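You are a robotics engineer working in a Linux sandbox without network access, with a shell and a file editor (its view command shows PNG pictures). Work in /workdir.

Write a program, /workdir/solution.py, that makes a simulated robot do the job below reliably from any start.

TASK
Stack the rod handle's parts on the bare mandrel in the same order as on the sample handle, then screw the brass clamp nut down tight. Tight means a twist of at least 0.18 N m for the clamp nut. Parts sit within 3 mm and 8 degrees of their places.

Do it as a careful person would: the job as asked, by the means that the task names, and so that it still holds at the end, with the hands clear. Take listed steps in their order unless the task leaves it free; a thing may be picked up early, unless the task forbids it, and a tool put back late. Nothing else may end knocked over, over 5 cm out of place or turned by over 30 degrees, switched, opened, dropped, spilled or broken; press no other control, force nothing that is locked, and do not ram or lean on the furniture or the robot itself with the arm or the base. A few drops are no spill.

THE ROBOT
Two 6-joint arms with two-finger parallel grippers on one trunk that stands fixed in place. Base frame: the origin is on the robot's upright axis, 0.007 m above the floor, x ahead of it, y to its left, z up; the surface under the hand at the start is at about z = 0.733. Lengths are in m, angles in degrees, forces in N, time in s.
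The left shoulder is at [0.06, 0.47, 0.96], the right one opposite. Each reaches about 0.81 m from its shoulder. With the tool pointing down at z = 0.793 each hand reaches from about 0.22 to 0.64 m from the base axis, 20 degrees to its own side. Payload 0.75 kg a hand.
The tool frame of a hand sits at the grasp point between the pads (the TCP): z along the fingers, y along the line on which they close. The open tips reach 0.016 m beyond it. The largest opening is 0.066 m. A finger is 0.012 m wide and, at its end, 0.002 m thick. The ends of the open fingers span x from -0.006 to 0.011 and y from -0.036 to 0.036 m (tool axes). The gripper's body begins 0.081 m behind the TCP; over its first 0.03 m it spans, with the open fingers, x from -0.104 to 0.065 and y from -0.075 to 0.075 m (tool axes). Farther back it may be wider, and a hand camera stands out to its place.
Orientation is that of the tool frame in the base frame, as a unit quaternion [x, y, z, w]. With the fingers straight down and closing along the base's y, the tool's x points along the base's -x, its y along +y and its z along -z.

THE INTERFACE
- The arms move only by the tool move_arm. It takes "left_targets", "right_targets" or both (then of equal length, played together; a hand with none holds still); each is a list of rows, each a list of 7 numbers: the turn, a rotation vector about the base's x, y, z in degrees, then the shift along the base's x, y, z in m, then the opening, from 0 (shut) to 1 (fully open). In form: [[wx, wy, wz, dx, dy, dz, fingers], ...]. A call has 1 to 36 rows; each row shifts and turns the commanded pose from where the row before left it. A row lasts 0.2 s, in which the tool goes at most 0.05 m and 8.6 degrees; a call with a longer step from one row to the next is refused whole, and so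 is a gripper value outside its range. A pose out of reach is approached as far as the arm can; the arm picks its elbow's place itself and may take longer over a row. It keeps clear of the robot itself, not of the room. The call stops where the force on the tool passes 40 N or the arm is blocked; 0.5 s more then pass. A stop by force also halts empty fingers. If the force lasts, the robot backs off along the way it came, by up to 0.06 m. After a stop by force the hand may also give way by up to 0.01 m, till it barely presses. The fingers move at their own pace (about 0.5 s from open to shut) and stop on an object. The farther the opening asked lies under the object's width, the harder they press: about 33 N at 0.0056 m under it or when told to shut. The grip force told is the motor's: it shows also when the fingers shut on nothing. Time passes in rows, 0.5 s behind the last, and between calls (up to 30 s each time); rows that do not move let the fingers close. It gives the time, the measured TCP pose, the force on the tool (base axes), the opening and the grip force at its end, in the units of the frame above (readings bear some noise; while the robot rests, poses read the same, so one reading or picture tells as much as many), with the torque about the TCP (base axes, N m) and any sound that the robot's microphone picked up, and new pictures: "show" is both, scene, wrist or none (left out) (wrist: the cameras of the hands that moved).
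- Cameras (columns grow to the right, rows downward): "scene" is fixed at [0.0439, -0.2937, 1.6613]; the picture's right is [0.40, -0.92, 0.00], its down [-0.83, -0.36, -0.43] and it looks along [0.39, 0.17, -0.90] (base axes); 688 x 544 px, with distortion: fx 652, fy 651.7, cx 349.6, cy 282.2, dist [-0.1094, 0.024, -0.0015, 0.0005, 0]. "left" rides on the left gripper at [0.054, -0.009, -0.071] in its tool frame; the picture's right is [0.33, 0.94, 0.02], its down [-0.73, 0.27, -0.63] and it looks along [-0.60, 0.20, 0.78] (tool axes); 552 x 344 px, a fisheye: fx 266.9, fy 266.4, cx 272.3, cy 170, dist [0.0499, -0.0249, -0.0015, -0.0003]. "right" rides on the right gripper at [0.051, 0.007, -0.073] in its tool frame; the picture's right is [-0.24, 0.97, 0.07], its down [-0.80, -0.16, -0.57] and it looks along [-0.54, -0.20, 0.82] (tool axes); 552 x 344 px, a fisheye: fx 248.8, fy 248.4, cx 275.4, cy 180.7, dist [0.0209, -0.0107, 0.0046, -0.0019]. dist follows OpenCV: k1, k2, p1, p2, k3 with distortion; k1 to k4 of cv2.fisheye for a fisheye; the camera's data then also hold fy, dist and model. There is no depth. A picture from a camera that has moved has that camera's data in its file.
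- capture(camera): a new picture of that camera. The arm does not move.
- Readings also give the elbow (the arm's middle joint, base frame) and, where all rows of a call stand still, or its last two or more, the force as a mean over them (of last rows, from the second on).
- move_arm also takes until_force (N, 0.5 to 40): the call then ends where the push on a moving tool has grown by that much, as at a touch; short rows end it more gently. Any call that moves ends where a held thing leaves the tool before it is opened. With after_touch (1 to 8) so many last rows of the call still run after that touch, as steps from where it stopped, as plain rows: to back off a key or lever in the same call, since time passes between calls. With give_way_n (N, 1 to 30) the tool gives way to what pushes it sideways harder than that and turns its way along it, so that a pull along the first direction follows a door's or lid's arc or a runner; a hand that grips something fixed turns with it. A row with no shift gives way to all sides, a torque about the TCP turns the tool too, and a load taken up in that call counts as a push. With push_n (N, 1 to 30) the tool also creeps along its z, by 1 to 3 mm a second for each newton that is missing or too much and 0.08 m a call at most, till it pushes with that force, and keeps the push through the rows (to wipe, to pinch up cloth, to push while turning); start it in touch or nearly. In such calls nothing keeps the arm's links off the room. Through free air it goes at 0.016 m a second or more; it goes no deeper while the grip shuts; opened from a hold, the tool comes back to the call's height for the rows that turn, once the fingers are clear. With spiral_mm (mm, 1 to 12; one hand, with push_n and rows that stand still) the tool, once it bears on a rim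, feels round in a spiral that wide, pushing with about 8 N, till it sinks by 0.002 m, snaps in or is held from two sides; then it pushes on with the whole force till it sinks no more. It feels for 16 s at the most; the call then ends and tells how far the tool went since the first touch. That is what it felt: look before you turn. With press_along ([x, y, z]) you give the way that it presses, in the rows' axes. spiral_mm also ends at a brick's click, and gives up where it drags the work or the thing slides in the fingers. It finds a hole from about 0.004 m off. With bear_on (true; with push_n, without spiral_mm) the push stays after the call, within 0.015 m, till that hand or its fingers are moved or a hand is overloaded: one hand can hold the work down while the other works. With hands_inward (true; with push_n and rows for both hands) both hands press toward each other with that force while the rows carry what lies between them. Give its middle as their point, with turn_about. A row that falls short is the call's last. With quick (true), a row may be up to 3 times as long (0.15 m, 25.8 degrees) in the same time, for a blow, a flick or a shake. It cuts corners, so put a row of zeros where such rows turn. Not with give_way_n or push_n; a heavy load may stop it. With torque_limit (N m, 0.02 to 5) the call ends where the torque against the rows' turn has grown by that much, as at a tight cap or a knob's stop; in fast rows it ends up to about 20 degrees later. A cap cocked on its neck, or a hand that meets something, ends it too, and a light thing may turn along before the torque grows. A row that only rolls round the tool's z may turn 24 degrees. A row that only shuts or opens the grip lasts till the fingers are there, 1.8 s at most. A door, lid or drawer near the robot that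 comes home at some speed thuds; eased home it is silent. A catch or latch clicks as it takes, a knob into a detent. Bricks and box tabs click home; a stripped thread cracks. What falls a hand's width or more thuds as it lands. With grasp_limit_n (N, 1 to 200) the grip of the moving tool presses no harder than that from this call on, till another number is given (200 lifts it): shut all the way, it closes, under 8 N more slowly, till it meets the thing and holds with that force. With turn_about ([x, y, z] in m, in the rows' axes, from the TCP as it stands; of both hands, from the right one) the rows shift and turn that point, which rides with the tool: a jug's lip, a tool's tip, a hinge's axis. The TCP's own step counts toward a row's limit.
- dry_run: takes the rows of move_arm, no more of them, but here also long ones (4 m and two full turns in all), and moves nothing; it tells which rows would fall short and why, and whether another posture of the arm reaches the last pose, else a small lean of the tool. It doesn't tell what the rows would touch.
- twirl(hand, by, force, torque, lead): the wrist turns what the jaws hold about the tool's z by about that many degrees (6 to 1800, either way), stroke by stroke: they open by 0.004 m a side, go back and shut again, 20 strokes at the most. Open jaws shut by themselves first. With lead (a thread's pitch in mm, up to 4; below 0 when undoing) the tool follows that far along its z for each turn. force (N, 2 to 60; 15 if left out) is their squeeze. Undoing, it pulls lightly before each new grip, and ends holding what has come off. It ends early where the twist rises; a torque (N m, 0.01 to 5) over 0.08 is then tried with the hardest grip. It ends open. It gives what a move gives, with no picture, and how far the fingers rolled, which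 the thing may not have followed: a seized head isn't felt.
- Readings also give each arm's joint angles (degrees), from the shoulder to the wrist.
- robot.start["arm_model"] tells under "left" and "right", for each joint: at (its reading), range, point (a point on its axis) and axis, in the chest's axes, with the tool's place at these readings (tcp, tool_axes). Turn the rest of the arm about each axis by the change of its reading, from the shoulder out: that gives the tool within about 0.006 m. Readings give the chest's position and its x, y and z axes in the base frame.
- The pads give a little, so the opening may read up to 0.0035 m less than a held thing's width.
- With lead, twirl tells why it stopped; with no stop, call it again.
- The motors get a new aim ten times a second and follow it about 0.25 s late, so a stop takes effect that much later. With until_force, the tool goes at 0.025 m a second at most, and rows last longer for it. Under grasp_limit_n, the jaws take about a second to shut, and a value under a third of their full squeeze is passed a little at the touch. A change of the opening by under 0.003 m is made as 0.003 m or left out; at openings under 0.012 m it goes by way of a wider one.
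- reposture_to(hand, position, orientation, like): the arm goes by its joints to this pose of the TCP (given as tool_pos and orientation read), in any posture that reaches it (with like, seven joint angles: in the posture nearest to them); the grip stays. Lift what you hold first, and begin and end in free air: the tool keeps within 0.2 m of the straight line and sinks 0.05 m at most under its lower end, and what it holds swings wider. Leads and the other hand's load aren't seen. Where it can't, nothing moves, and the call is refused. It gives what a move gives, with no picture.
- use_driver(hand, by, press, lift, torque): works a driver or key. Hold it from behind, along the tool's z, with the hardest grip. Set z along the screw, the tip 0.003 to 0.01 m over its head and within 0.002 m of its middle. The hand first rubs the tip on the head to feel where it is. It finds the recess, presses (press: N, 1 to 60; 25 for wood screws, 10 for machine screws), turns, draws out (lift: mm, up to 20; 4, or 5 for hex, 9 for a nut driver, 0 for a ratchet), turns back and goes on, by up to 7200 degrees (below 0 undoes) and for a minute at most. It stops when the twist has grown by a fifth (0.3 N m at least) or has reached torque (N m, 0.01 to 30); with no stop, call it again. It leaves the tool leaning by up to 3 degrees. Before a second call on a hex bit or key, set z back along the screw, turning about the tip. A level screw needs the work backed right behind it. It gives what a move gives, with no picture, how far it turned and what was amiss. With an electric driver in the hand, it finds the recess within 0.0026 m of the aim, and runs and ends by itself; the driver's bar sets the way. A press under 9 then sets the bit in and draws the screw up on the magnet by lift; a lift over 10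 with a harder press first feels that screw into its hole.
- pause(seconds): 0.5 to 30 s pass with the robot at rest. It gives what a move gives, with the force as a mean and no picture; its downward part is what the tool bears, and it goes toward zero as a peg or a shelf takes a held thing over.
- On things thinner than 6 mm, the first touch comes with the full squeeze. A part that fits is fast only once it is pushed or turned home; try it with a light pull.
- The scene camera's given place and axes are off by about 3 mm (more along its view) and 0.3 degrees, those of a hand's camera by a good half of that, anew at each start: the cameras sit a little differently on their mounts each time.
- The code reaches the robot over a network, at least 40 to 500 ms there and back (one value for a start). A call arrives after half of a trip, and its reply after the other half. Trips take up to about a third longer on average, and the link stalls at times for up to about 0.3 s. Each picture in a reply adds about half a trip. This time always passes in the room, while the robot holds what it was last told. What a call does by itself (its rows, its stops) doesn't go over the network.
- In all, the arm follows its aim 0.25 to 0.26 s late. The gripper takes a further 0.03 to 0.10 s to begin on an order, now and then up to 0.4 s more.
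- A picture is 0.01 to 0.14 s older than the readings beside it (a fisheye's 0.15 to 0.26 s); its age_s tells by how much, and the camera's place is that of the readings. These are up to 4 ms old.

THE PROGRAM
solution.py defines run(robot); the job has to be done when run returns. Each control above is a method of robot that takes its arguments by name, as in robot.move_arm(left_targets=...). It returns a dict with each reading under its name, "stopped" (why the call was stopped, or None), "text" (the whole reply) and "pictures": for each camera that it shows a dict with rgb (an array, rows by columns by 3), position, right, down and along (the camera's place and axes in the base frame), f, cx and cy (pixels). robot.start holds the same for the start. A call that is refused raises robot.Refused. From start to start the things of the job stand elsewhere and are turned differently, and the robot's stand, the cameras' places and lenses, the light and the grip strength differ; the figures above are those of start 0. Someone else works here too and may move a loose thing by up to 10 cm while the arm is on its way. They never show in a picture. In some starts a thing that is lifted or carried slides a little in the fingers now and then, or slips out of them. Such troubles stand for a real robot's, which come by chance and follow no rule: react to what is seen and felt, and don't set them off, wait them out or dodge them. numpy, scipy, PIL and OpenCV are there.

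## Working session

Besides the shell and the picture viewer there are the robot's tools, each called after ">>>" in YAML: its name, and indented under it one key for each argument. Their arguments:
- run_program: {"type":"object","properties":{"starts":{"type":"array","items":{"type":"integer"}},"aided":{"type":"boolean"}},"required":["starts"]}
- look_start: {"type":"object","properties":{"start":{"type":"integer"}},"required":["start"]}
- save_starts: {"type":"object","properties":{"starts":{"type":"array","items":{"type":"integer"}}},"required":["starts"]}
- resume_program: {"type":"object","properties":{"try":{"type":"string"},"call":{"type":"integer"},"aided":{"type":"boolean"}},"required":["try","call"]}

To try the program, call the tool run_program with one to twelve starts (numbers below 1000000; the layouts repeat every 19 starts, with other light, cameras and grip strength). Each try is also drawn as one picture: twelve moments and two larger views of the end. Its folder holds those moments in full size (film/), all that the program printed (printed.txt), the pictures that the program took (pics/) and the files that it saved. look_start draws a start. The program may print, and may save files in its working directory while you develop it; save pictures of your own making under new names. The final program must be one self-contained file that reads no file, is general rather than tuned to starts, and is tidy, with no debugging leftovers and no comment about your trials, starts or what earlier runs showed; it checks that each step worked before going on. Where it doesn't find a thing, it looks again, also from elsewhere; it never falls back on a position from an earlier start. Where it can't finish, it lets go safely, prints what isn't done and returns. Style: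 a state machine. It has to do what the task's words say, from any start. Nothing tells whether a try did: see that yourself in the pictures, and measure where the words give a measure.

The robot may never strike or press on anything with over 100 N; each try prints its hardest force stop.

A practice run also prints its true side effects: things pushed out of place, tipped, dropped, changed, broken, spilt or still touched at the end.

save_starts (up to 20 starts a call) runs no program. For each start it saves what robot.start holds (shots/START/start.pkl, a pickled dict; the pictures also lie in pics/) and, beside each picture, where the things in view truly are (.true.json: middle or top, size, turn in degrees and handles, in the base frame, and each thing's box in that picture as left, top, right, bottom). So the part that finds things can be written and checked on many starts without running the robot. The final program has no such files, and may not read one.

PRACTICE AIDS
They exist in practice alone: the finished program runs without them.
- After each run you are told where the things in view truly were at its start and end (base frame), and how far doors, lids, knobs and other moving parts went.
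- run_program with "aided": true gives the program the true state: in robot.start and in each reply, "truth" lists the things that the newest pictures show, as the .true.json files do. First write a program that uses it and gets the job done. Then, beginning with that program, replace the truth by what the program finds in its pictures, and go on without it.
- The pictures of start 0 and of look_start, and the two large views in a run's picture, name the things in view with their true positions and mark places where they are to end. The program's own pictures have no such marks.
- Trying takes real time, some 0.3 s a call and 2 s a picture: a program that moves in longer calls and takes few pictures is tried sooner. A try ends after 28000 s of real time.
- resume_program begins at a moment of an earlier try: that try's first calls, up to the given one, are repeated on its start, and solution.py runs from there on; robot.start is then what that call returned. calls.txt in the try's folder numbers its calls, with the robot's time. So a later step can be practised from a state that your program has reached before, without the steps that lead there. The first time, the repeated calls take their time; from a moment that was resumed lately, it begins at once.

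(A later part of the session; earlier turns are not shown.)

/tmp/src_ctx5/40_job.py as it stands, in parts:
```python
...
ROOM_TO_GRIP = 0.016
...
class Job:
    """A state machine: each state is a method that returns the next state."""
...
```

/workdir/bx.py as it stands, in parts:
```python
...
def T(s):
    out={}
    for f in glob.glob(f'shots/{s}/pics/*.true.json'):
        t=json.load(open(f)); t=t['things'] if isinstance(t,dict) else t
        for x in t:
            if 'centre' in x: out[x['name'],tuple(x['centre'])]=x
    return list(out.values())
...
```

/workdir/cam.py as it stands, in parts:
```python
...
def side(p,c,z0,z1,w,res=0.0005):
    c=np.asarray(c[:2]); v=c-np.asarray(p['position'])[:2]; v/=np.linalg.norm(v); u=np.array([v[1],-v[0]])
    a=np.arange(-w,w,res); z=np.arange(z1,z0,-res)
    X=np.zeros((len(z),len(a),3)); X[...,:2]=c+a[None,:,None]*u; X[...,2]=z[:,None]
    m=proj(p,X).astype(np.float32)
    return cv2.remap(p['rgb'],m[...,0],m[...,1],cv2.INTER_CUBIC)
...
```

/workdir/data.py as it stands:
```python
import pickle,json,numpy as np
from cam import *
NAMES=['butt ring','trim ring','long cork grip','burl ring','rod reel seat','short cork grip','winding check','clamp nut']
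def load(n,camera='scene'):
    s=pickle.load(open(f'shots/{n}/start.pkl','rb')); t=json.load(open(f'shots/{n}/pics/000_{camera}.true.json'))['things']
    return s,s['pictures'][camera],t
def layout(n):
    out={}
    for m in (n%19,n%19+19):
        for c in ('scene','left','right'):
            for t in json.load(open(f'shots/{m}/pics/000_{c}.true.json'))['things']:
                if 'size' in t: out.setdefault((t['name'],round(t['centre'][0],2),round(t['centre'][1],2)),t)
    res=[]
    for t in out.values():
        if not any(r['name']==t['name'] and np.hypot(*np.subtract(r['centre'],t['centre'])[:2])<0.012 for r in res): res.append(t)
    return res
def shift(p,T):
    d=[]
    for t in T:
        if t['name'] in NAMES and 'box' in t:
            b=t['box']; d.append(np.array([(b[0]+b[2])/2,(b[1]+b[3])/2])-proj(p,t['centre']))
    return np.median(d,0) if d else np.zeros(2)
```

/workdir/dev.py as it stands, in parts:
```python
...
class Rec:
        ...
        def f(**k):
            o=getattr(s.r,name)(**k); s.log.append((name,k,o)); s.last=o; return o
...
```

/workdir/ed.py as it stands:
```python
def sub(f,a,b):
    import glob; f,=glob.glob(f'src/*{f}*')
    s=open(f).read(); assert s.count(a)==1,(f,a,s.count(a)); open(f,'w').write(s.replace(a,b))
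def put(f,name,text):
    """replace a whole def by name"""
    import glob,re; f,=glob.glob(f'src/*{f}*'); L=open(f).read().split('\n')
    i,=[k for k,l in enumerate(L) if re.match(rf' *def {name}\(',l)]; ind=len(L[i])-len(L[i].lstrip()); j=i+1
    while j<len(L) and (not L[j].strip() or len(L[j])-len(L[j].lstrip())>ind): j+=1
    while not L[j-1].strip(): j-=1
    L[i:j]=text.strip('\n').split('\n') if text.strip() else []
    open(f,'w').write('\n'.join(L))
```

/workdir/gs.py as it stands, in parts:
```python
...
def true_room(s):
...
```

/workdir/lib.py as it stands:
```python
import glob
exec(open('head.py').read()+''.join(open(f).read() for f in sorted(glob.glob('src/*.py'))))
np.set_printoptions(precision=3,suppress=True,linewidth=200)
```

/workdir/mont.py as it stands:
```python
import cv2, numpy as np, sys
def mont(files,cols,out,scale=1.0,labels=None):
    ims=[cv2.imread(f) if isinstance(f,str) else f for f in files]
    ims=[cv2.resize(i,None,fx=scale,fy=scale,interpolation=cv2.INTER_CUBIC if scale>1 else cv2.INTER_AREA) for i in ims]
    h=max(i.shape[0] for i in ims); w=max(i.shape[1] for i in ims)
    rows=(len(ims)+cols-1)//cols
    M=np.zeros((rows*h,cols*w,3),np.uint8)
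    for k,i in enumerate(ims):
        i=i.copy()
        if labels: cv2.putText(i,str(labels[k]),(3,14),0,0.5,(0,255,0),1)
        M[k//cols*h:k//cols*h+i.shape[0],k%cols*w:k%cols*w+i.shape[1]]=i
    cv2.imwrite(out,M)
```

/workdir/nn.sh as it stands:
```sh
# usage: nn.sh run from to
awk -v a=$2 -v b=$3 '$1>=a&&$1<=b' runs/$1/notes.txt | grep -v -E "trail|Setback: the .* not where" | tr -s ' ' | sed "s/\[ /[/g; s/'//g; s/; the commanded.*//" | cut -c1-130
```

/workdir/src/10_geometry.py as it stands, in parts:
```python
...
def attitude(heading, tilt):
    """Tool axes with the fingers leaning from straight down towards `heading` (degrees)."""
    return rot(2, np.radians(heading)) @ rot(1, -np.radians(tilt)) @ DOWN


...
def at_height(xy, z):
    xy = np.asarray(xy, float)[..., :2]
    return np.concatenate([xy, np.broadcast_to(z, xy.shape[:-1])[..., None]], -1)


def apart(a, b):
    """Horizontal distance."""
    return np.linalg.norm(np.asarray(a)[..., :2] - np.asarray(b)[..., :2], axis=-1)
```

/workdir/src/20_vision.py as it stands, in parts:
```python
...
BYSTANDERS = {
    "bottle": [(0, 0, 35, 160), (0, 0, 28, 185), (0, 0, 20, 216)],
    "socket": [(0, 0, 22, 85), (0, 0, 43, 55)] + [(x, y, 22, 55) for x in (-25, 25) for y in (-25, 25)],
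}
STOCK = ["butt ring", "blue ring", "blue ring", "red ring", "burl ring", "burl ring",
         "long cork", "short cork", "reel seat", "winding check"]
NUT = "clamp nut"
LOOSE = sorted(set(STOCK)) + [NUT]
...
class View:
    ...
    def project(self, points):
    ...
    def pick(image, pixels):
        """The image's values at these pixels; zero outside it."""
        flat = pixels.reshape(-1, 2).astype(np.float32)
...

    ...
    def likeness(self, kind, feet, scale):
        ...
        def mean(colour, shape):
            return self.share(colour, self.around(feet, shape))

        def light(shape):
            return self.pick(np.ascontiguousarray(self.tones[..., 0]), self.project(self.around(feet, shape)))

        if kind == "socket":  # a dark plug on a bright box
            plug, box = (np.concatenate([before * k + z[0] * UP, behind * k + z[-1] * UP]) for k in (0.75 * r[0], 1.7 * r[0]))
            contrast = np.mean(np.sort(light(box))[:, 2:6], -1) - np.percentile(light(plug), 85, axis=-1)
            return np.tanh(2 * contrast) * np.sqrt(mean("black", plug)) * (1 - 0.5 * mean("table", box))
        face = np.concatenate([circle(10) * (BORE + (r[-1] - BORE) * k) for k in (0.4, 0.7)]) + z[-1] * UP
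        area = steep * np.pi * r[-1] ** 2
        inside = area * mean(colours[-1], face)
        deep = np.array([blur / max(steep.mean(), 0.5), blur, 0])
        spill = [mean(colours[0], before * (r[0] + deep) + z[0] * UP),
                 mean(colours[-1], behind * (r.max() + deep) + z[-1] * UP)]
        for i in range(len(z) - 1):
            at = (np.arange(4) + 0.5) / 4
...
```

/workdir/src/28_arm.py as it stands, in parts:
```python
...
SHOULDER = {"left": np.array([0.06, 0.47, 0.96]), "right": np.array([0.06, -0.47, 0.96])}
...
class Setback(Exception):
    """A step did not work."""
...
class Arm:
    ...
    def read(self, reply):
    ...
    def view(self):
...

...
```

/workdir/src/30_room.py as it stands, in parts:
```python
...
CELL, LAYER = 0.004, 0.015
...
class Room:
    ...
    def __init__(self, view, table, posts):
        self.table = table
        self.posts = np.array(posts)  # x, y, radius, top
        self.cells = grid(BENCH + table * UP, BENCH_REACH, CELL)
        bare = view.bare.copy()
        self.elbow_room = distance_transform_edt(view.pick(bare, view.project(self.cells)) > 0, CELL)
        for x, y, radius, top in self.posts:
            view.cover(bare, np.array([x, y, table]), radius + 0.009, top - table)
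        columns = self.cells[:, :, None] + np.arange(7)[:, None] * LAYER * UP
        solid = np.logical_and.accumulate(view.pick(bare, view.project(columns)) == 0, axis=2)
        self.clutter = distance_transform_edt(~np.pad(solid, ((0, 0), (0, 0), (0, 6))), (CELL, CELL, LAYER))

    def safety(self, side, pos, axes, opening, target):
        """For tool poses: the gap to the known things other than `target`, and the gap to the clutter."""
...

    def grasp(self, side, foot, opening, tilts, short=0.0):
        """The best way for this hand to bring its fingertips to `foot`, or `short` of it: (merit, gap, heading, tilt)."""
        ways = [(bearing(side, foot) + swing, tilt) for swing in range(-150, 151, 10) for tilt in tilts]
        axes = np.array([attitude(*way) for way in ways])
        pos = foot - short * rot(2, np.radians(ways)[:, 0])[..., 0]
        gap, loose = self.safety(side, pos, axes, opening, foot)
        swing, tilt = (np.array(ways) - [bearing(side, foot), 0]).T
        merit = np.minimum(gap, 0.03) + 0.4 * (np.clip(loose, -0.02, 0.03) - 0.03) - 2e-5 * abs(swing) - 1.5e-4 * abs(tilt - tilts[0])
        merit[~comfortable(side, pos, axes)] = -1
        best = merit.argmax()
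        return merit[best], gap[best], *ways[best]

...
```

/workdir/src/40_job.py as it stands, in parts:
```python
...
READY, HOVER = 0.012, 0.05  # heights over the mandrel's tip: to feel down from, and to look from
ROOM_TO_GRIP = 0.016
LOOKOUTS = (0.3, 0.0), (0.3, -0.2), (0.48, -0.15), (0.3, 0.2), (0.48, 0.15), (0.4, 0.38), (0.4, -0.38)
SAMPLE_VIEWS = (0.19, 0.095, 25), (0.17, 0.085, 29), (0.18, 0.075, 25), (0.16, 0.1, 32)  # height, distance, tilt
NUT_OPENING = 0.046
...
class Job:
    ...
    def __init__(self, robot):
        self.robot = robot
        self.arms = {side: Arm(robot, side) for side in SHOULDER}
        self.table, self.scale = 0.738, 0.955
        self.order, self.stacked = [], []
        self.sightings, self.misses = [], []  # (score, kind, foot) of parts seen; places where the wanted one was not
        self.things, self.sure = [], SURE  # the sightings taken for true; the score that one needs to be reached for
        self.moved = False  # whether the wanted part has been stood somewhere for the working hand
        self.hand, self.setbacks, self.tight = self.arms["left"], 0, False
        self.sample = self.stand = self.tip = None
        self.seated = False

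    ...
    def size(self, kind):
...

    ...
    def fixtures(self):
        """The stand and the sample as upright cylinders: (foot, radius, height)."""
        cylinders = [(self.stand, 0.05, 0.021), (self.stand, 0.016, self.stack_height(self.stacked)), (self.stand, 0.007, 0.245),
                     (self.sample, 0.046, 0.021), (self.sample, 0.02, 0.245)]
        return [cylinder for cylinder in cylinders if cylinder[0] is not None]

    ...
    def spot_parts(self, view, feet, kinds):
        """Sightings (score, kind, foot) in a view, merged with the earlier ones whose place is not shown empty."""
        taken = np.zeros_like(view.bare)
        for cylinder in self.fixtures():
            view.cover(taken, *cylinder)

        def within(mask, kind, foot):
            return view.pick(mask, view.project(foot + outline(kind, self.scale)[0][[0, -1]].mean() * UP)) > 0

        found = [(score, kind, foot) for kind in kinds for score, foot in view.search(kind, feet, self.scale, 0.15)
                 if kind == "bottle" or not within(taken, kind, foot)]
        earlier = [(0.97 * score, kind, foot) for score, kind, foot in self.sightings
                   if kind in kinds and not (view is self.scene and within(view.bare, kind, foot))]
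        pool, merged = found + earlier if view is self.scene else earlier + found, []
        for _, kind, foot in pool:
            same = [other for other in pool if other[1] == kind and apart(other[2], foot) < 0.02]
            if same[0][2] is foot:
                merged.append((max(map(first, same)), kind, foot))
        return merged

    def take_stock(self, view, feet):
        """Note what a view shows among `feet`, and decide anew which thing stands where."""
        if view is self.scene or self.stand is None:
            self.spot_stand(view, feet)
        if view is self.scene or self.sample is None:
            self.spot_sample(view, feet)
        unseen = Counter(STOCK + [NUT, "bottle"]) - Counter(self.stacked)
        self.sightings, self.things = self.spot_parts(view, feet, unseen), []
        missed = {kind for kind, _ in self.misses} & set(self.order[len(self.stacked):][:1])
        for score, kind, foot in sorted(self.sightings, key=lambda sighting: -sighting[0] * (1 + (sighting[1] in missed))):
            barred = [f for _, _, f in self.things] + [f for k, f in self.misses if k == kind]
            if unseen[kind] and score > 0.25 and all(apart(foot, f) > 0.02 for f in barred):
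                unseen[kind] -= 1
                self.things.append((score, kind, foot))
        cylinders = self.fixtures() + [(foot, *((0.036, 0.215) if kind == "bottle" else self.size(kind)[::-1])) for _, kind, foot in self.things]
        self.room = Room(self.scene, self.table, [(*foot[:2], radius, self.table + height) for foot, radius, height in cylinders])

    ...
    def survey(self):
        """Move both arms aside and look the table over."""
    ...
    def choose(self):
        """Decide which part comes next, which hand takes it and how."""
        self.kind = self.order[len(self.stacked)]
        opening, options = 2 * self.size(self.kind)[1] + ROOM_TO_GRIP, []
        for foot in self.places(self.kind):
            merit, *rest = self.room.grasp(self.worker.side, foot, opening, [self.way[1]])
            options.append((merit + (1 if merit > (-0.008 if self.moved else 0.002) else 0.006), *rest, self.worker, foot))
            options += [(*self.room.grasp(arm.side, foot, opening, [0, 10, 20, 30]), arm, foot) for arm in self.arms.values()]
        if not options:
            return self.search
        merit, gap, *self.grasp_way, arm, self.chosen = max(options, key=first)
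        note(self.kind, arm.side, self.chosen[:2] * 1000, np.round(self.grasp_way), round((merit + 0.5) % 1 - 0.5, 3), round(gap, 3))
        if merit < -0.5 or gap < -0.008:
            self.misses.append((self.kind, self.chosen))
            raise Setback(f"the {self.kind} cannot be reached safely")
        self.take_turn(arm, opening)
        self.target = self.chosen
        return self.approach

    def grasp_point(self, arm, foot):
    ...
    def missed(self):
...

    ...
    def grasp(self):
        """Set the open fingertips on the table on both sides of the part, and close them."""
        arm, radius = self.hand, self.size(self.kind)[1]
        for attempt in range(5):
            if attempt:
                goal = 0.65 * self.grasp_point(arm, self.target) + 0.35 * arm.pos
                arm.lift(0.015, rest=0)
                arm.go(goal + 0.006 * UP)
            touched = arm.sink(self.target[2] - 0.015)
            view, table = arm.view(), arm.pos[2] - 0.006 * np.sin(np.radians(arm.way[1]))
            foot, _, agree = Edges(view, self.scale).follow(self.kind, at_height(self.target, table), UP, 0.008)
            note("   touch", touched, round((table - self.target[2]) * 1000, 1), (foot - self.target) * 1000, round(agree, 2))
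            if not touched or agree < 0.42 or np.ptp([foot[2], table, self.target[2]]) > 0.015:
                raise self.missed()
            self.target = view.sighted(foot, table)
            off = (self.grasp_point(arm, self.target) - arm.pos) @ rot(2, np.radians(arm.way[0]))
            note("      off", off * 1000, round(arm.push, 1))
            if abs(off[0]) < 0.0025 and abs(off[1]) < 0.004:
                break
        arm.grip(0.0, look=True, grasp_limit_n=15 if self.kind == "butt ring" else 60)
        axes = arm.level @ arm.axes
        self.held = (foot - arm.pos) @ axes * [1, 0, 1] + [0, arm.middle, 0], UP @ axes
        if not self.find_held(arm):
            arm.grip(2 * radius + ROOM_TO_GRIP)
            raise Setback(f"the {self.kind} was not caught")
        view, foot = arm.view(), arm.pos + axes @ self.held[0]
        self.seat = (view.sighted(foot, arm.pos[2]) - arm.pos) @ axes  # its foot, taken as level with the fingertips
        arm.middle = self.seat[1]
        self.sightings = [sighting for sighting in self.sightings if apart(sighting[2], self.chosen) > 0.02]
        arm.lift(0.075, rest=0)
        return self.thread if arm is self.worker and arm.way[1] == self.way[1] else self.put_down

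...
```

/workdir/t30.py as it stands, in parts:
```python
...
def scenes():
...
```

View /workdir/v/a.png

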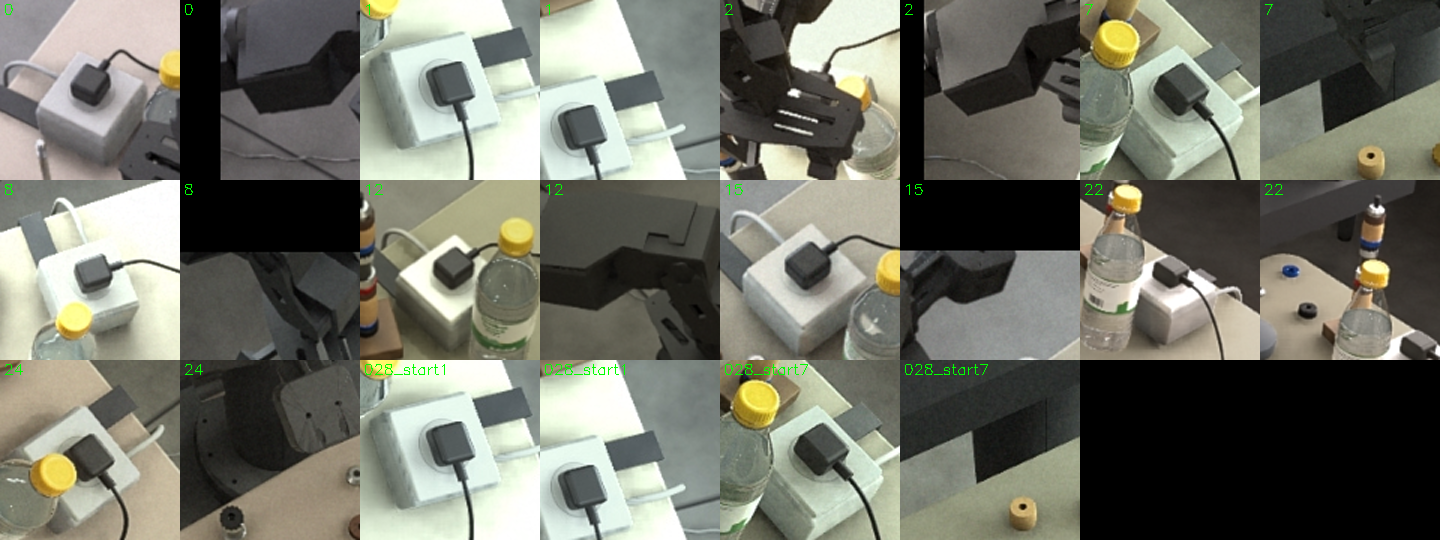

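```bash
cd /workdir && python - <<'E'
from ed import *
sub('vision','''            contrast = np.mean(np.sort(light(box))[:, 2:6], -1) - np.percentile(light(plug), 85, axis=-1)
''','''            bright = np.sort(light(box))[:, 2:6].mean(-1)
            contrast = bright - np.maximum(np.percentile(light(plug), 85, axis=-1), -0.7)
''')
sub('job','''                 if kind == "bottle" or not within(taken, kind, foot)]''','''                 if kind in BYSTANDERS or not within(taken, kind, foot)]''')
sub('job','''Counter(STOCK + [NUT, "bottle"])''','''Counter([*STOCK, NUT, *BYSTANDERS])''')
sub('job','''        cylinders = self.fixtures() + [(foot, *((0.036, 0.215) if kind == "bottle" else self.size(kind)[::-1])) for _, kind, foot in self.things]
''','''        cylinders = self.fixtures() + [(foot, *self.size(kind)[::-1]) for _, kind, foot in self.things if kind in LOOSE]
        for _, kind, foot in self.things:
            cylinders += [(foot + [x, y, 0], radius, height) for x, y, radius, height in np.array(BYSTANDERS.get(kind, ())) / 1000]
''')
sub('job','(self.sample, 0.02, 0.245)','(self.sample, 0.018, 0.245)')
E
OMP_NUM_THREADS=1 python t31.py; cat t.py
```

```text
0:0.50/[ 0.5   0.19 -0.49  0.73] 1:0.53/[0.42 0.66 0.12 0.74] 2:0.00/[0.12 0.57 0.49 0.73] 3:0.45/[0.26 0.57 0.12 0.75] 15:0.53/[0.53 0.57 0.26 0.74] 22:0.00/[0.27 0.59 0.1  0.75] 24:0.29/[0.14 0.62 0.28 0.73] 028_1:0.53/[0.41 0.66 0.12 0.74] 034_15:0.50/[ 0.39  0.16 -0.38  0.74]
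from data import *; from lib import *; from logs import *; import sys
from multiprocessing import Pool
KIND={'butt ring':'butt ring','long cork grip':'long cork','short cork grip':'short cork','burl ring':'burl ring','rod reel seat':'reel seat','winding check':'winding check','clamp nut':'clamp nut','water bottle':'bottle','trim ring':'trim','mandrel stand':'stand','sample rod handle':'sample'}
class Fake:
    def __init__(s,start,p): s.start=start; s.p=p
    def capture(s,camera): return {'pictures':{'scene':s.p}}
def one(n):
    s,p,T=load(n); j=Job(Fake(s,p)); j.park=lambda a:0; j.setback=lambda r:None
    j.table=[t for t in T if t['name'] in NAMES][0]['foot_top_z'][0]; j.scale=[t for t in layout(n) if t['name']=='mandrel stand'][0]['size'][2]/0.242; j.order=[1]
    if j.survey() is None: return n,['nostand'],[]
    got=[t[1:] for t in j.things]+[('stand',j.stand),('sample',j.sample)]; o=[]; sc=[]
    for t in T:
        k=KIND.get(t['name'])
        if not k: continue
        m=[(kk,f) for kk,f in got if f is not None and apart(f,t['centre'])<(0.03 if k in('bottle','sample') else 0.018)]
        if not any(kk==k or k=='trim' and kk in('blue ring','red ring') for kk,f in m): o.append(k[:5]+(':'+m[0][0][:5] if m else ''))
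        else: sc+=[(kk,s_) for s_,kk,f in j.sightings if f is m[0][1]]
    return n,o,sc
if __name__=='__main__':
    import os; S={}
    for n,o,sc in Pool(2).map(one,sorted(map(int,os.listdir('shots')))):
        if o: print(n,*o,end=' | ')
        for k,v in sc: S.setdefault(k,[]).append(v)
    print(); print({k:np.percentile(v,[0,10,50]).round(2).tolist() for k,v in S.items()})
```

```bash
cd /workdir && python - <<'E'
from ed import *
sub('room','def grasp(self, side, foot, opening, tilts, short=0.0):','def grasp(self, side, foot, opening, tilts, short=0.0, tried=()):')
sub('room','range(-150, 151, 10)','range(-150, 151, 6)')
sub('room','''        merit[~comfortable''','''        merit -= 0.004 * (tilt < 0)
        for place, way in tried:
            merit -= 0.012 * (apart(place, foot) < 0.02) * np.exp(-2 * ((axes - attitude(*way)) ** 2).sum((1, 2)))
        merit[~comfortable''')
sub('job','''opening, [self.way[1]])
''','''opening, [self.way[1]], tried=self.tried)
''')
sub('job','opening, [0, 10, 20, 30])','opening, TILTS, tried=self.tried)')
sub('job','''ROOM_TO_GRIP = 0.016
''','''ROOM_TO_GRIP = 0.016
TILTS = 0, 10, 20, 30, -10, -20, -30
''')
sub('job','''        self.target = self.chosen
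''','''        self.target = self.chosen
        self.tried.append((self.chosen, self.grasp_way))
''')
sub('job','''        self.moved = False  #''','''        self.tried = []  # the places and ways in which the wanted part has been reached for in vain
        self.moved = False  #''')
sub('job','''        arm.middle = self.seat[1]
''','''        arm.middle, self.tried = self.seat[1], []
''')
sub('job','0.006 * np.sin(np.radians(arm.way[1]))','0.006 * np.sin(np.radians(abs(arm.way[1])))')
sub('job','''> 0.015:
                raise self.missed()
''','''> 0.013:
                raise Setback(f"the fingers do not get round the {self.kind}")
''')
E
grep -h "  touch" runs/034_*/notes.txt | sed 's/[][]/ /g' | awk '{a=$4;b=$7;mx=a>b?a:b;mx=mx>0?mx:0;mn=a<b?a:b;mn=mn<0?mn:0;print mx-mn}' | sort -n | tail -14 | tr '\n' ' '
cat > t32.py <<'E'
from gs import *
import time
note=lambda *a,**k:None
from multiprocessing import Pool
class Fake:
    def __init__(s,start,p): s.start=start; s.p=p
    def capture(s,camera): return {'pictures':{'scene':s.p}}
def one(a):
    name,s,p=a; j=Job(Fake(pickle.load(open(f'shots/{s}/start.pkl','rb')),p)); j.park=lambda a:0; r,parts=true_room(s%19)
    tb=[x for x in T(s) if 'foot_top_z' in x and x['name'].endswith('ring')][0]['foot_top_z'][0]; r.posts[:,3]+=tb-r.table; r.table=j.table=tb; j.order=[1]; j.survey(); out=[]
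    for sc,kind,foot in j.things:
        if kind not in LOOSE: continue
        n,c,size=min(parts,key=lambda q:apart(q[1],foot))
        if apart(c,foot)>0.015: continue
        op=2*j.size(kind)[1]+ROOM_TO_GRIP; m,g,h,t,side=max(((*j.room.grasp(side,foot,op,TILTS),side) for side in SHOULDER),key=first)
        tg=r.safety(side,at_height(c,tb),attitude(h,t),op,c)[0]
        if tg<0.008 or m<-0.005: out.append(f"{kind[:6]} {side[0]}{h:.0f},{t} m{m*1000:.0f} g{g*1000:.0f} true{tg*1000:.0f}")
    return name,out
if __name__=='__main__':
    for name,out in Pool(2).map(one,[a for a in pickle.load(open('v/scenes.pkl','rb')) if '_' in a[0] or a[1]>17]):
        if out: print(name,*out,sep=' | ')
E
OMP_NUM_THREADS=1 python t32.py
```

```text
6.1 6.2 6.4 6.5 6.9 7.2 7.6 8.7 10.2 14.7 14.9 15 16.5 17.1 21 | blue r l-181,10 m-7 g9 true6 | butt r l-118,0 m18 g32 true-17 | windin l92,10 m21 g30 true-12
22 | red ri l-113,-20 m8 g29 true5 | short  r148,10 m-12 g8 true7 | burl r r210,20 m10 g30 true-7
23 | burl r l-106,-20 m-14 g1 true0 | long c l12,-10 m-8 g12 true8 | short  l-109,0 m19 g35 true-35
26 | blue r r-108,0 m13 g31 true-1 | reel s l-132,10 m14 g31 true-2
27 | butt r r-35,0 m16 g34 true-4 | reel s r-93,-30 m-7 g22 true-4
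28 | short  l19,20 m-14 g3 true6
30 | clamp  r-4,20 m26 g31 true5
32 | windin r166,10 m-11 g4 true-5 | burl r l-82,0 m14 g24 true-15 | long c r-7,0 m16 g30 true7 | short  l-147,10 m-10 g5 true6
33 | butt r l-9,30 m-19 g-2 true-10
34 | blue r l-169,10 m-11 g4 true-2
37 | short  l-123,0 m23 g38 true-3
38 | burl r r-111,0 m4 g27 true-9
028_start2 | blue r l-175,10 m-8 g9 true2 | butt r l-53,10 m-13 g1 true9
028_start3 | butt r l65,0 m18 g52 true2
028_start7 | blue r r-108,0 m13 g30 true-1
028_start9 | burl r r57,10 m17 g43 true7 | clamp  r-8,0 m18 g30 true5 | short  l-161,-20 m-17 g7 true7
034_start13 | short  l-142,10 m-13 g3 true6 | windin l-170,10 m-5 g10 true10
034_start14 | blue r l74,0 m20 g31 true-17
034_start15 | blue r l-168,10 m-9 g7 true-1 | windin r42,30 m-11 g6 true2 | short  l100,-10 m-6 g19 true22
034_start16 | blue r l-29,0 m20 g30 true-7
034_start3 | butt r l65,0 m18 g52 true2
034_start4 | burl r l-106,-20 m-14 g5 true1
034_start8 | butt r r31,10 m15 g36 true-4 | reel s r-93,-30 m-8 g21 true-4
034_start9 | burl r r57,10 m17 g43 true7 | clamp  r-8,0 m18 g30 true5 | short  l-161,-20 m-17 g7 true7
```

```bash
cd /workdir && python - <<'E'
s=open('t32.py').read()
s=s.replace('''        if tg<0.008 or m<-0.005: out''','''        P=r.posts; G=[]
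        for q in P: r.posts=q[None]; G.append(r.safety(side,at_height(c,tb),attitude(h,t),op,c)[0])
        r.posts=P; q=P[np.argmin(G)]-[0,0,0,tb]
        if tg<0.008 and g-tg>0.012: out''').replace('''true{tg*1000:.0f}")''','''true{tg*1000:.0f} {np.round(q*1000)} {j.sample is None} {[(k,np.round(f[:2]*1000)) for _,k,f in j.things if k in BYSTANDERS]}".replace('array',''))''')
open('t32.py','w').write(s)
E
OMP_NUM_THREADS=1 python t32.py | tr -s ' '
```

```text
21 | butt r l-118,0 m18 g32 true-17 [393. 184. 14. 240.] True [('bottle', ([474., 66.])), ('socket', ([544., 164.]))] | windin l92,10 m21 g30 true-12 [393. 184. 14. 240.] True [('bottle', ([474., 66.])), ('socket', ([544., 164.]))]
22 | red ri l-113,-20 m8 g29 true5 [357. -65. 12. 56.] True [('bottle', ([518., 103.])), ('socket', ([587., 95.]))] | burl r r210,20 m10 g30 true-7 [357. -65. 12. 56.] True [('bottle', ([518., 103.])), ('socket', ([587., 95.]))]
23 | short l-109,0 m19 g35 true-35 [321. 133. 14. 240.] False [('bottle', ([518., 161.])), ('socket', ([559., 249.]))]
26 | blue r r-108,0 m13 g31 true-1 [ 564. -193. 70. 76.] False [('bottle', ([559., -53.])), ('socket', ([573., 53.]))] | reel s l-132,10 m14 g31 true-2 [319. -36. 12. 57.] False [('bottle', ([559., -53.])), ('socket', ([573., 53.]))]
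27 | butt r r-35,0 m16 g34 true-4 [573. -95. 70. 76.] False [('bottle', ([509., 60.])), ('socket', ([581., 149.]))] | reel s r-93,-30 m-7 g22 true-4 [573. -95. 70. 76.] False [('bottle', ([509., 60.])), ('socket', ([581., 149.]))]
30 | clamp r-4,20 m26 g31 true5 [386. -80. 12. 59.] False [('socket', ([634., 136.])), ('bottle', ([546., 30.]))]
32 | burl r l-82,0 m14 g24 true-15 [264. -42. 12. 56.] False [('bottle', ([519., 125.])), ('socket', ([547., 211.]))] | long c r-7,0 m16 g30 true7 [264. -42. 12. 56.] False [('bottle', ([519., 125.])), ('socket', ([547., 211.]))]
37 | short l-123,0 m23 g38 true-3 [425. 186. 14. 240.] True [('socket', ([570., 135.])), ('bottle', ([497., 41.]))]
38 | burl r r-111,0 m4 g27 true-9 [ 538. -231. 70. 76.] False [('socket', ([575., 12.])), ('bottle', ([ 538., -100.]))]
028_start3 | butt r l65,0 m18 g52 true2 [408. 226. 14. 240.] True [('bottle', ([520., 114.])), ('socket', ([534., 198.]))]
028_start7 | blue r r-108,0 m13 g30 true-1 [ 564. -193. 70. 76.] True [('bottle', ([562., -52.])), ('socket', ([573., 55.]))]
028_start9 | burl r r57,10 m17 g43 true7 [636. -58. 70. 76.] False [('bottle', ([569., 99.])), ('socket', ([644., 186.]))] | clamp r-8,0 m18 g30 true5 [ 396. -132. 13. 59.] False [('bottle', ([569., 99.])), ('socket', ([644., 186.]))]
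034_start14 | blue r l74,0 m20 g31 true-17 [400. 201. 14. 240.] True [('socket', ([554., 152.])), ('bottle', ([496., 36.]))]
034_start16 | blue r l-29,0 m20 g30 true-7 [402. 64. 14. 240.] False [('bottle', ([470., -34.])), ('socket', ([582., 88.]))]
034_start3 | butt r l65,0 m18 g52 true2 [408. 226. 14. 240.] True [('bottle', ([520., 114.])), ('socket', ([534., 198.]))]
034_start8 | butt r r31,10 m15 g36 true-4 [573. -95. 70. 76.] False [('bottle', ([510., 62.])), ('socket', ([583., 149.]))] | reel s r-93,-30 m-8 g21 true-4 [573. -95. 70. 76.] False [('bottle', ([510., 62.])), ('socket', ([583., 149.]))]
034_start9 | burl r r57,10 m17 g43 true7 [636. -58. 70. 76.] False [('bottle', ([569., 99.])), ('socket', ([644., 186.]))] | clamp r-8,0 m18 g30 true5 [ 396. -132. 13. 59.] False [('bottle', ([569., 99.])), ('socket', ([644., 186.]))]
```

```bash
cd /workdir && python - <<'E'
from ed import *
sub('room','''        bare = view.bare.copy()
''','''        bare, top = view.bare.copy(), np.zeros_like(view.bare)
        cv2.fillConvexPoly(top, cv2.convexHull(cv2.findNonZero(bare)), 1)
''')
sub('room','np.arange(7)[:, None] * LAYER','np.arange(6)[:, None] * LAYER')
sub('room','''axis=2)
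        self.clutter''','''axis=2)
        solid[view.pick(top, view.project(self.cells)) == 0] = False
        self.clutter''')
sub('room','0.4 * (np.clip(loose','0.5 * (np.clip(loose')
s=open('t32.py').read()
s=s.replace("{j.sample is None} {[(k,np.round(f[:2]*1000)) for _,k,f in j.things if k in BYSTANDERS]}","{np.round(j.stand*1000)}").replace("g-tg>0.012:","g-tg>0.012 and j.sample is not None and q[3]>0.06:")
open('t32.py','w').write(s)
E
OMP_NUM_THREADS=1 python t32.py | tr -s ' '; sh nn.sh 034_start16 0 20
```

```text
23 | burl r l-184,-20 m-6 g4 true-25 [321. 133. 14. 240.] [367. 80. 736.] | short l-43,0 m30 g31 true3 [321. 133. 14. 240.] [367. 80. 736.]
26 | blue r r-108,0 m27 g31 true-1 [ 564. -193. 70. 76.] [419. -14. 744.] | blue r r98,0 m29 g32 true-7 [ 564. -193. 70. 76.] [419. -14. 744.]
27 | butt r r31,0 m30 g30 true-16 [573. -95. 70. 76.] [393. 71. 738.] | reel s r-93,-30 m11 g22 true-4 [573. -95. 70. 76.] [393. 71. 738.]
34 | burl r r20,0 m30 g31 true6 [ 492. -183. 70. 76.] [286. -29. 737.]
38 | burl r r-111,0 m24 g27 true-9 [ 538. -231. 70. 76.] [412. -27. 733.]
034_start15 | burl r r19,0 m30 g30 true6 [ 492. -183. 70. 76.] [293. -23. 737.] | clamp r125,30 m24 g30 true-2 [ 492. -183. 70. 76.] [293. -23. 737.]
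034_start8 | butt r r31,0 m29 g29 true-16 [573. -95. 70. 76.] [397. 74. 738.] | reel s r-99,-30 m10 g22 true-2 [573. -95. 70. 76.] [397. 74. 738.]
6 tip [396.5 54.4 966.7] scale 0.955 table 0.7356 [4.6 -1.2 0. ] [-51. 0.] [-2.9 1.2 8.2 -6. 2.5 9.2 -0.7 1.5 8.8]
9 rehearse [396.8 54. 966.7] rod [1.3 1.3 231.1] stray [-0.3 0.5 0. ]
12 sample [477.9 150.2 735.6] 0.03 0.63 True
13 sample [483.9 148.7 735.6] 0.03 0.66 True
15 butt ring left [271.6 -95.3] [-119. 20.] 0.016 0.029
16 part [-9. -5.8 -101.8] dz 7 [2.6 2.1] 0.97 0.96
16 kinds {butt: 0.89, reel: 0.24}
17 part [3.1 2.2 -46.5] dz 4 [2.1 1.9] 0.97 0.97
17 kinds {butt: 0.94}
```

```bash
cd /workdir && python - <<'E'
from bx import *
ims=[];lab=[]
for name,p,tones,bare,grey,tb,pl in pickle.load(open('v/sv.pkl','rb')):
    if name in ('26','27','034_start8','034_start15','23','38'):
        im=np.ascontiguousarray(np.asarray(p['rgb'])[...,::-1]); cv2.drawContours(im,cv2.findContours(bare,cv2.RETR_LIST,cv2.CHAIN_APPROX_NONE)[0],-1,(0,0,255),1); ims.append(im); lab.append(name)
mont(ims,3,'v/a.png',0.7,lab)
E
```

```text
(no output)
```

View /workdir/v/a.png

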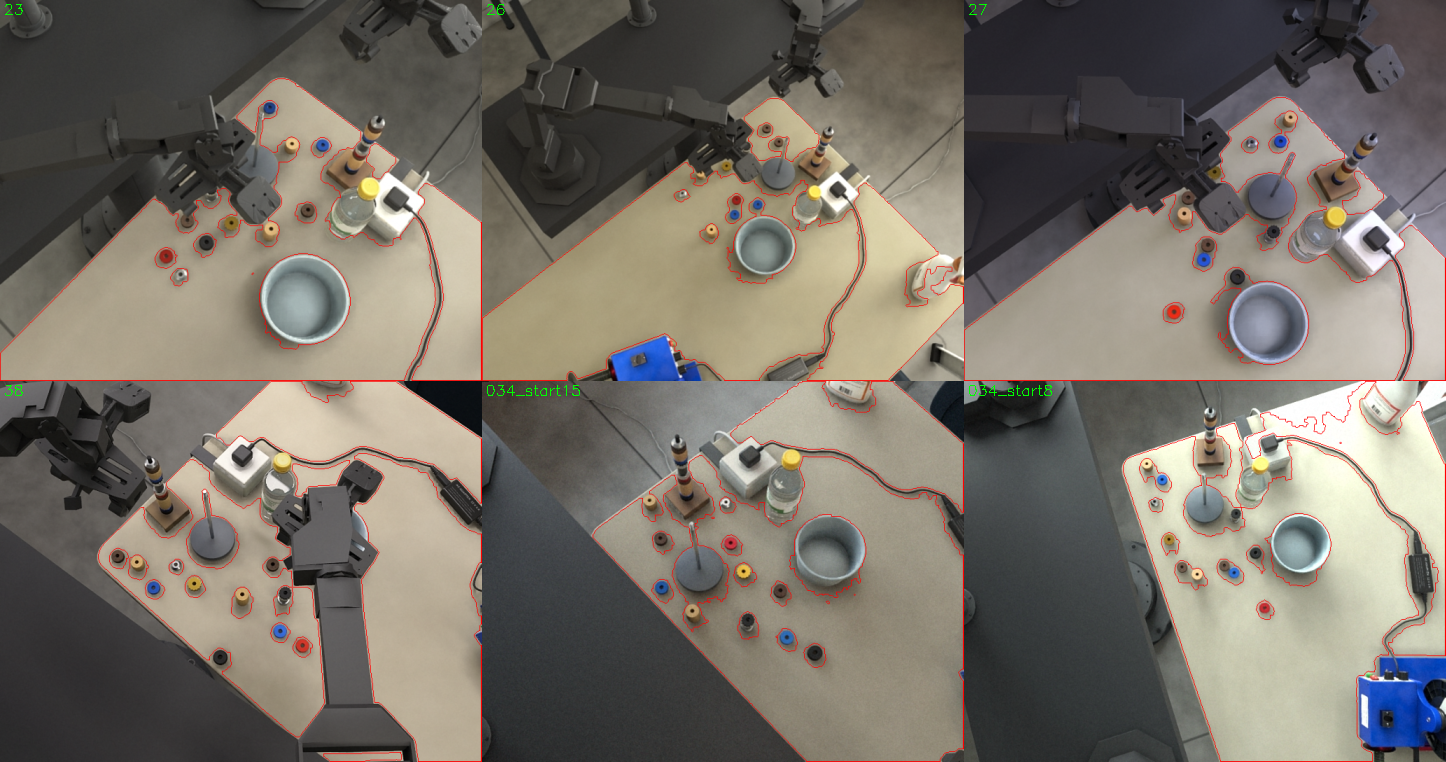

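```bash
cd /workdir && sed -i 's/bare, top = view.bare.copy/bare, bench = view.bare.copy/; s/fillConvexPoly(top,/fillConvexPoly(bench,/; s/view.pick(top,/view.pick(bench,/' src/30_room.py && OMP_NUM_THREADS=1 python t32.py | tr -s ' '; sh build.sh dev.py exp.py; cat smoke.py; cat state.py
```

```text
1545 solution.py
import sys,os,numpy as np
from logs import exact
L=exact(sys.argv[1]); G={}; exec(open('solution.py').read(),G); os.makedirs('/tmp/sm',exist_ok=True); os.chdir('/tmp/sm'); open('notes.txt','w')
class Fake:
    start=L[0][2]; i=0
    class Refused(Exception): pass
    def __getattr__(s,n):
        def f(**k):
            s.i+=1; m,kk,o=L[s.i]
            if m!=n or set(k)!=set(kk): print('diverged',s.i); os._exit(0)
            return o
        return f
G['run'](Fake())
# state.py run call  -> code that restores the job at a state boundary
import sys,base64,pickle,os
name,i=sys.argv[1],int(sys.argv[2])
snaps=pickle.load(open(f'runs/{name}/snaps.pkl','rb')) if os.path.exists(f'runs/{name}/snaps.pkl') else pickle.load(open(f'cases/{name}.pkl','rb'))[1]
key=[k for k in snaps if k[0]==i]
if not key: sys.exit(str([k for k in snaps if abs(k[0]-i)<40]))
print("import base64\nSTATE=pickle.loads(base64.b64decode(%r))\nFIRST=%r"%(base64.b64encode(pickle.dumps(snaps[key[0]])),key[0][1]))
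print(key,file=sys.stderr)multiprocessing.pool.RemoteTraceback: 
"""
Traceback (most recent call last):
  File "/workdir/t32.py", line 20, in one
    if tg<0.008 and g-tg>0.012 and j.sample is not None and q[3]>0.06: out.append(f"{kind[:6]} {side[0]}{h:.0f},{t} m{m*1000:.0f} g{g*1000:.0f} true{tg*1000:.0f} {np.round(q*1000)} {np.round(j.stand*1000)}".replace('array',''))
                                                                                                                                                                                               ~~~~~~~^~~~~
TypeError: unsupported operand type(s) for *: 'NoneType' and 'int'
"""

The above exception was the direct cause of the following exception:

Traceback (most recent call last):
  File "/workdir/t32.py", line 23, in <module>
    for name,out in Pool(2).map(one,[a for a in pickle.load(open('v/scenes.pkl','rb')) if '_' in a[0] or a[1]>17]):
                    ~~~~~~~~~~~^^^^^^^^^^^^^^^^^^^^^^^^^^^^^^^^^^^^^^^^^^^^^^^^^^^^^^^^^^^^^^^^^^^^^^^^^^^^^^^^^^^
TypeError: unsupported operand type(s) for *: 'NoneType' and 'int'
```

```bash
cd /workdir && sed -i 's/ {np.round(j.stand\*1000)}//; s/j.sample is not None/j.sample is not None and j.stand is not None/' t32.py && OMP_NUM_THREADS=1 python t32.py | tr -s ' '; OMP_NUM_THREADS=1 timeout 500 python -u smoke.py 034_start15 2>&1 | tail -5; tail -5 /tmp/sm/notes.txt
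```

```text
23 | short l83,0 m18 g34 true5 [321. 133. 14. 240.]
26 | blue r r-108,0 m10 g31 true-1 [ 564. -193. 70. 76.]
27 | butt r r-35,0 m12 g34 true-4 [573. -95. 70. 76.] | reel s r-93,-30 m-6 g22 true-4 [573. -95. 70. 76.]
38 | burl r r-111,0 m-1 g27 true-9 [ 538. -231. 70. 76.]
028_start9 | burl r r57,10 m14 g43 true7 [636. -58. 70. 76.]
034_start8 | butt r r31,10 m11 g36 true-4 [573. -95. 70. 76.] | reel s r-93,-30 m-12 g21 true-4 [573. -95. 70. 76.]
034_start9 | burl r r57,10 m14 g43 true7 [636. -58. 70. 76.]
diverged 263
251    touch True 3.4 [0.2 0.3 0.7] 0.87
251       off [-1.1 -0.9  0. ] 10.3
252    held [-0.3  0.2  2.8] [ 1.  -0.1] 0.81 0.0249
254    held [-0.6  0.2  2.6] [-2.6 -2.5] 0.91 0.0249
254    tip [-0.4 -0.  -0. ] [0. 0. 0.] False 0.56
```

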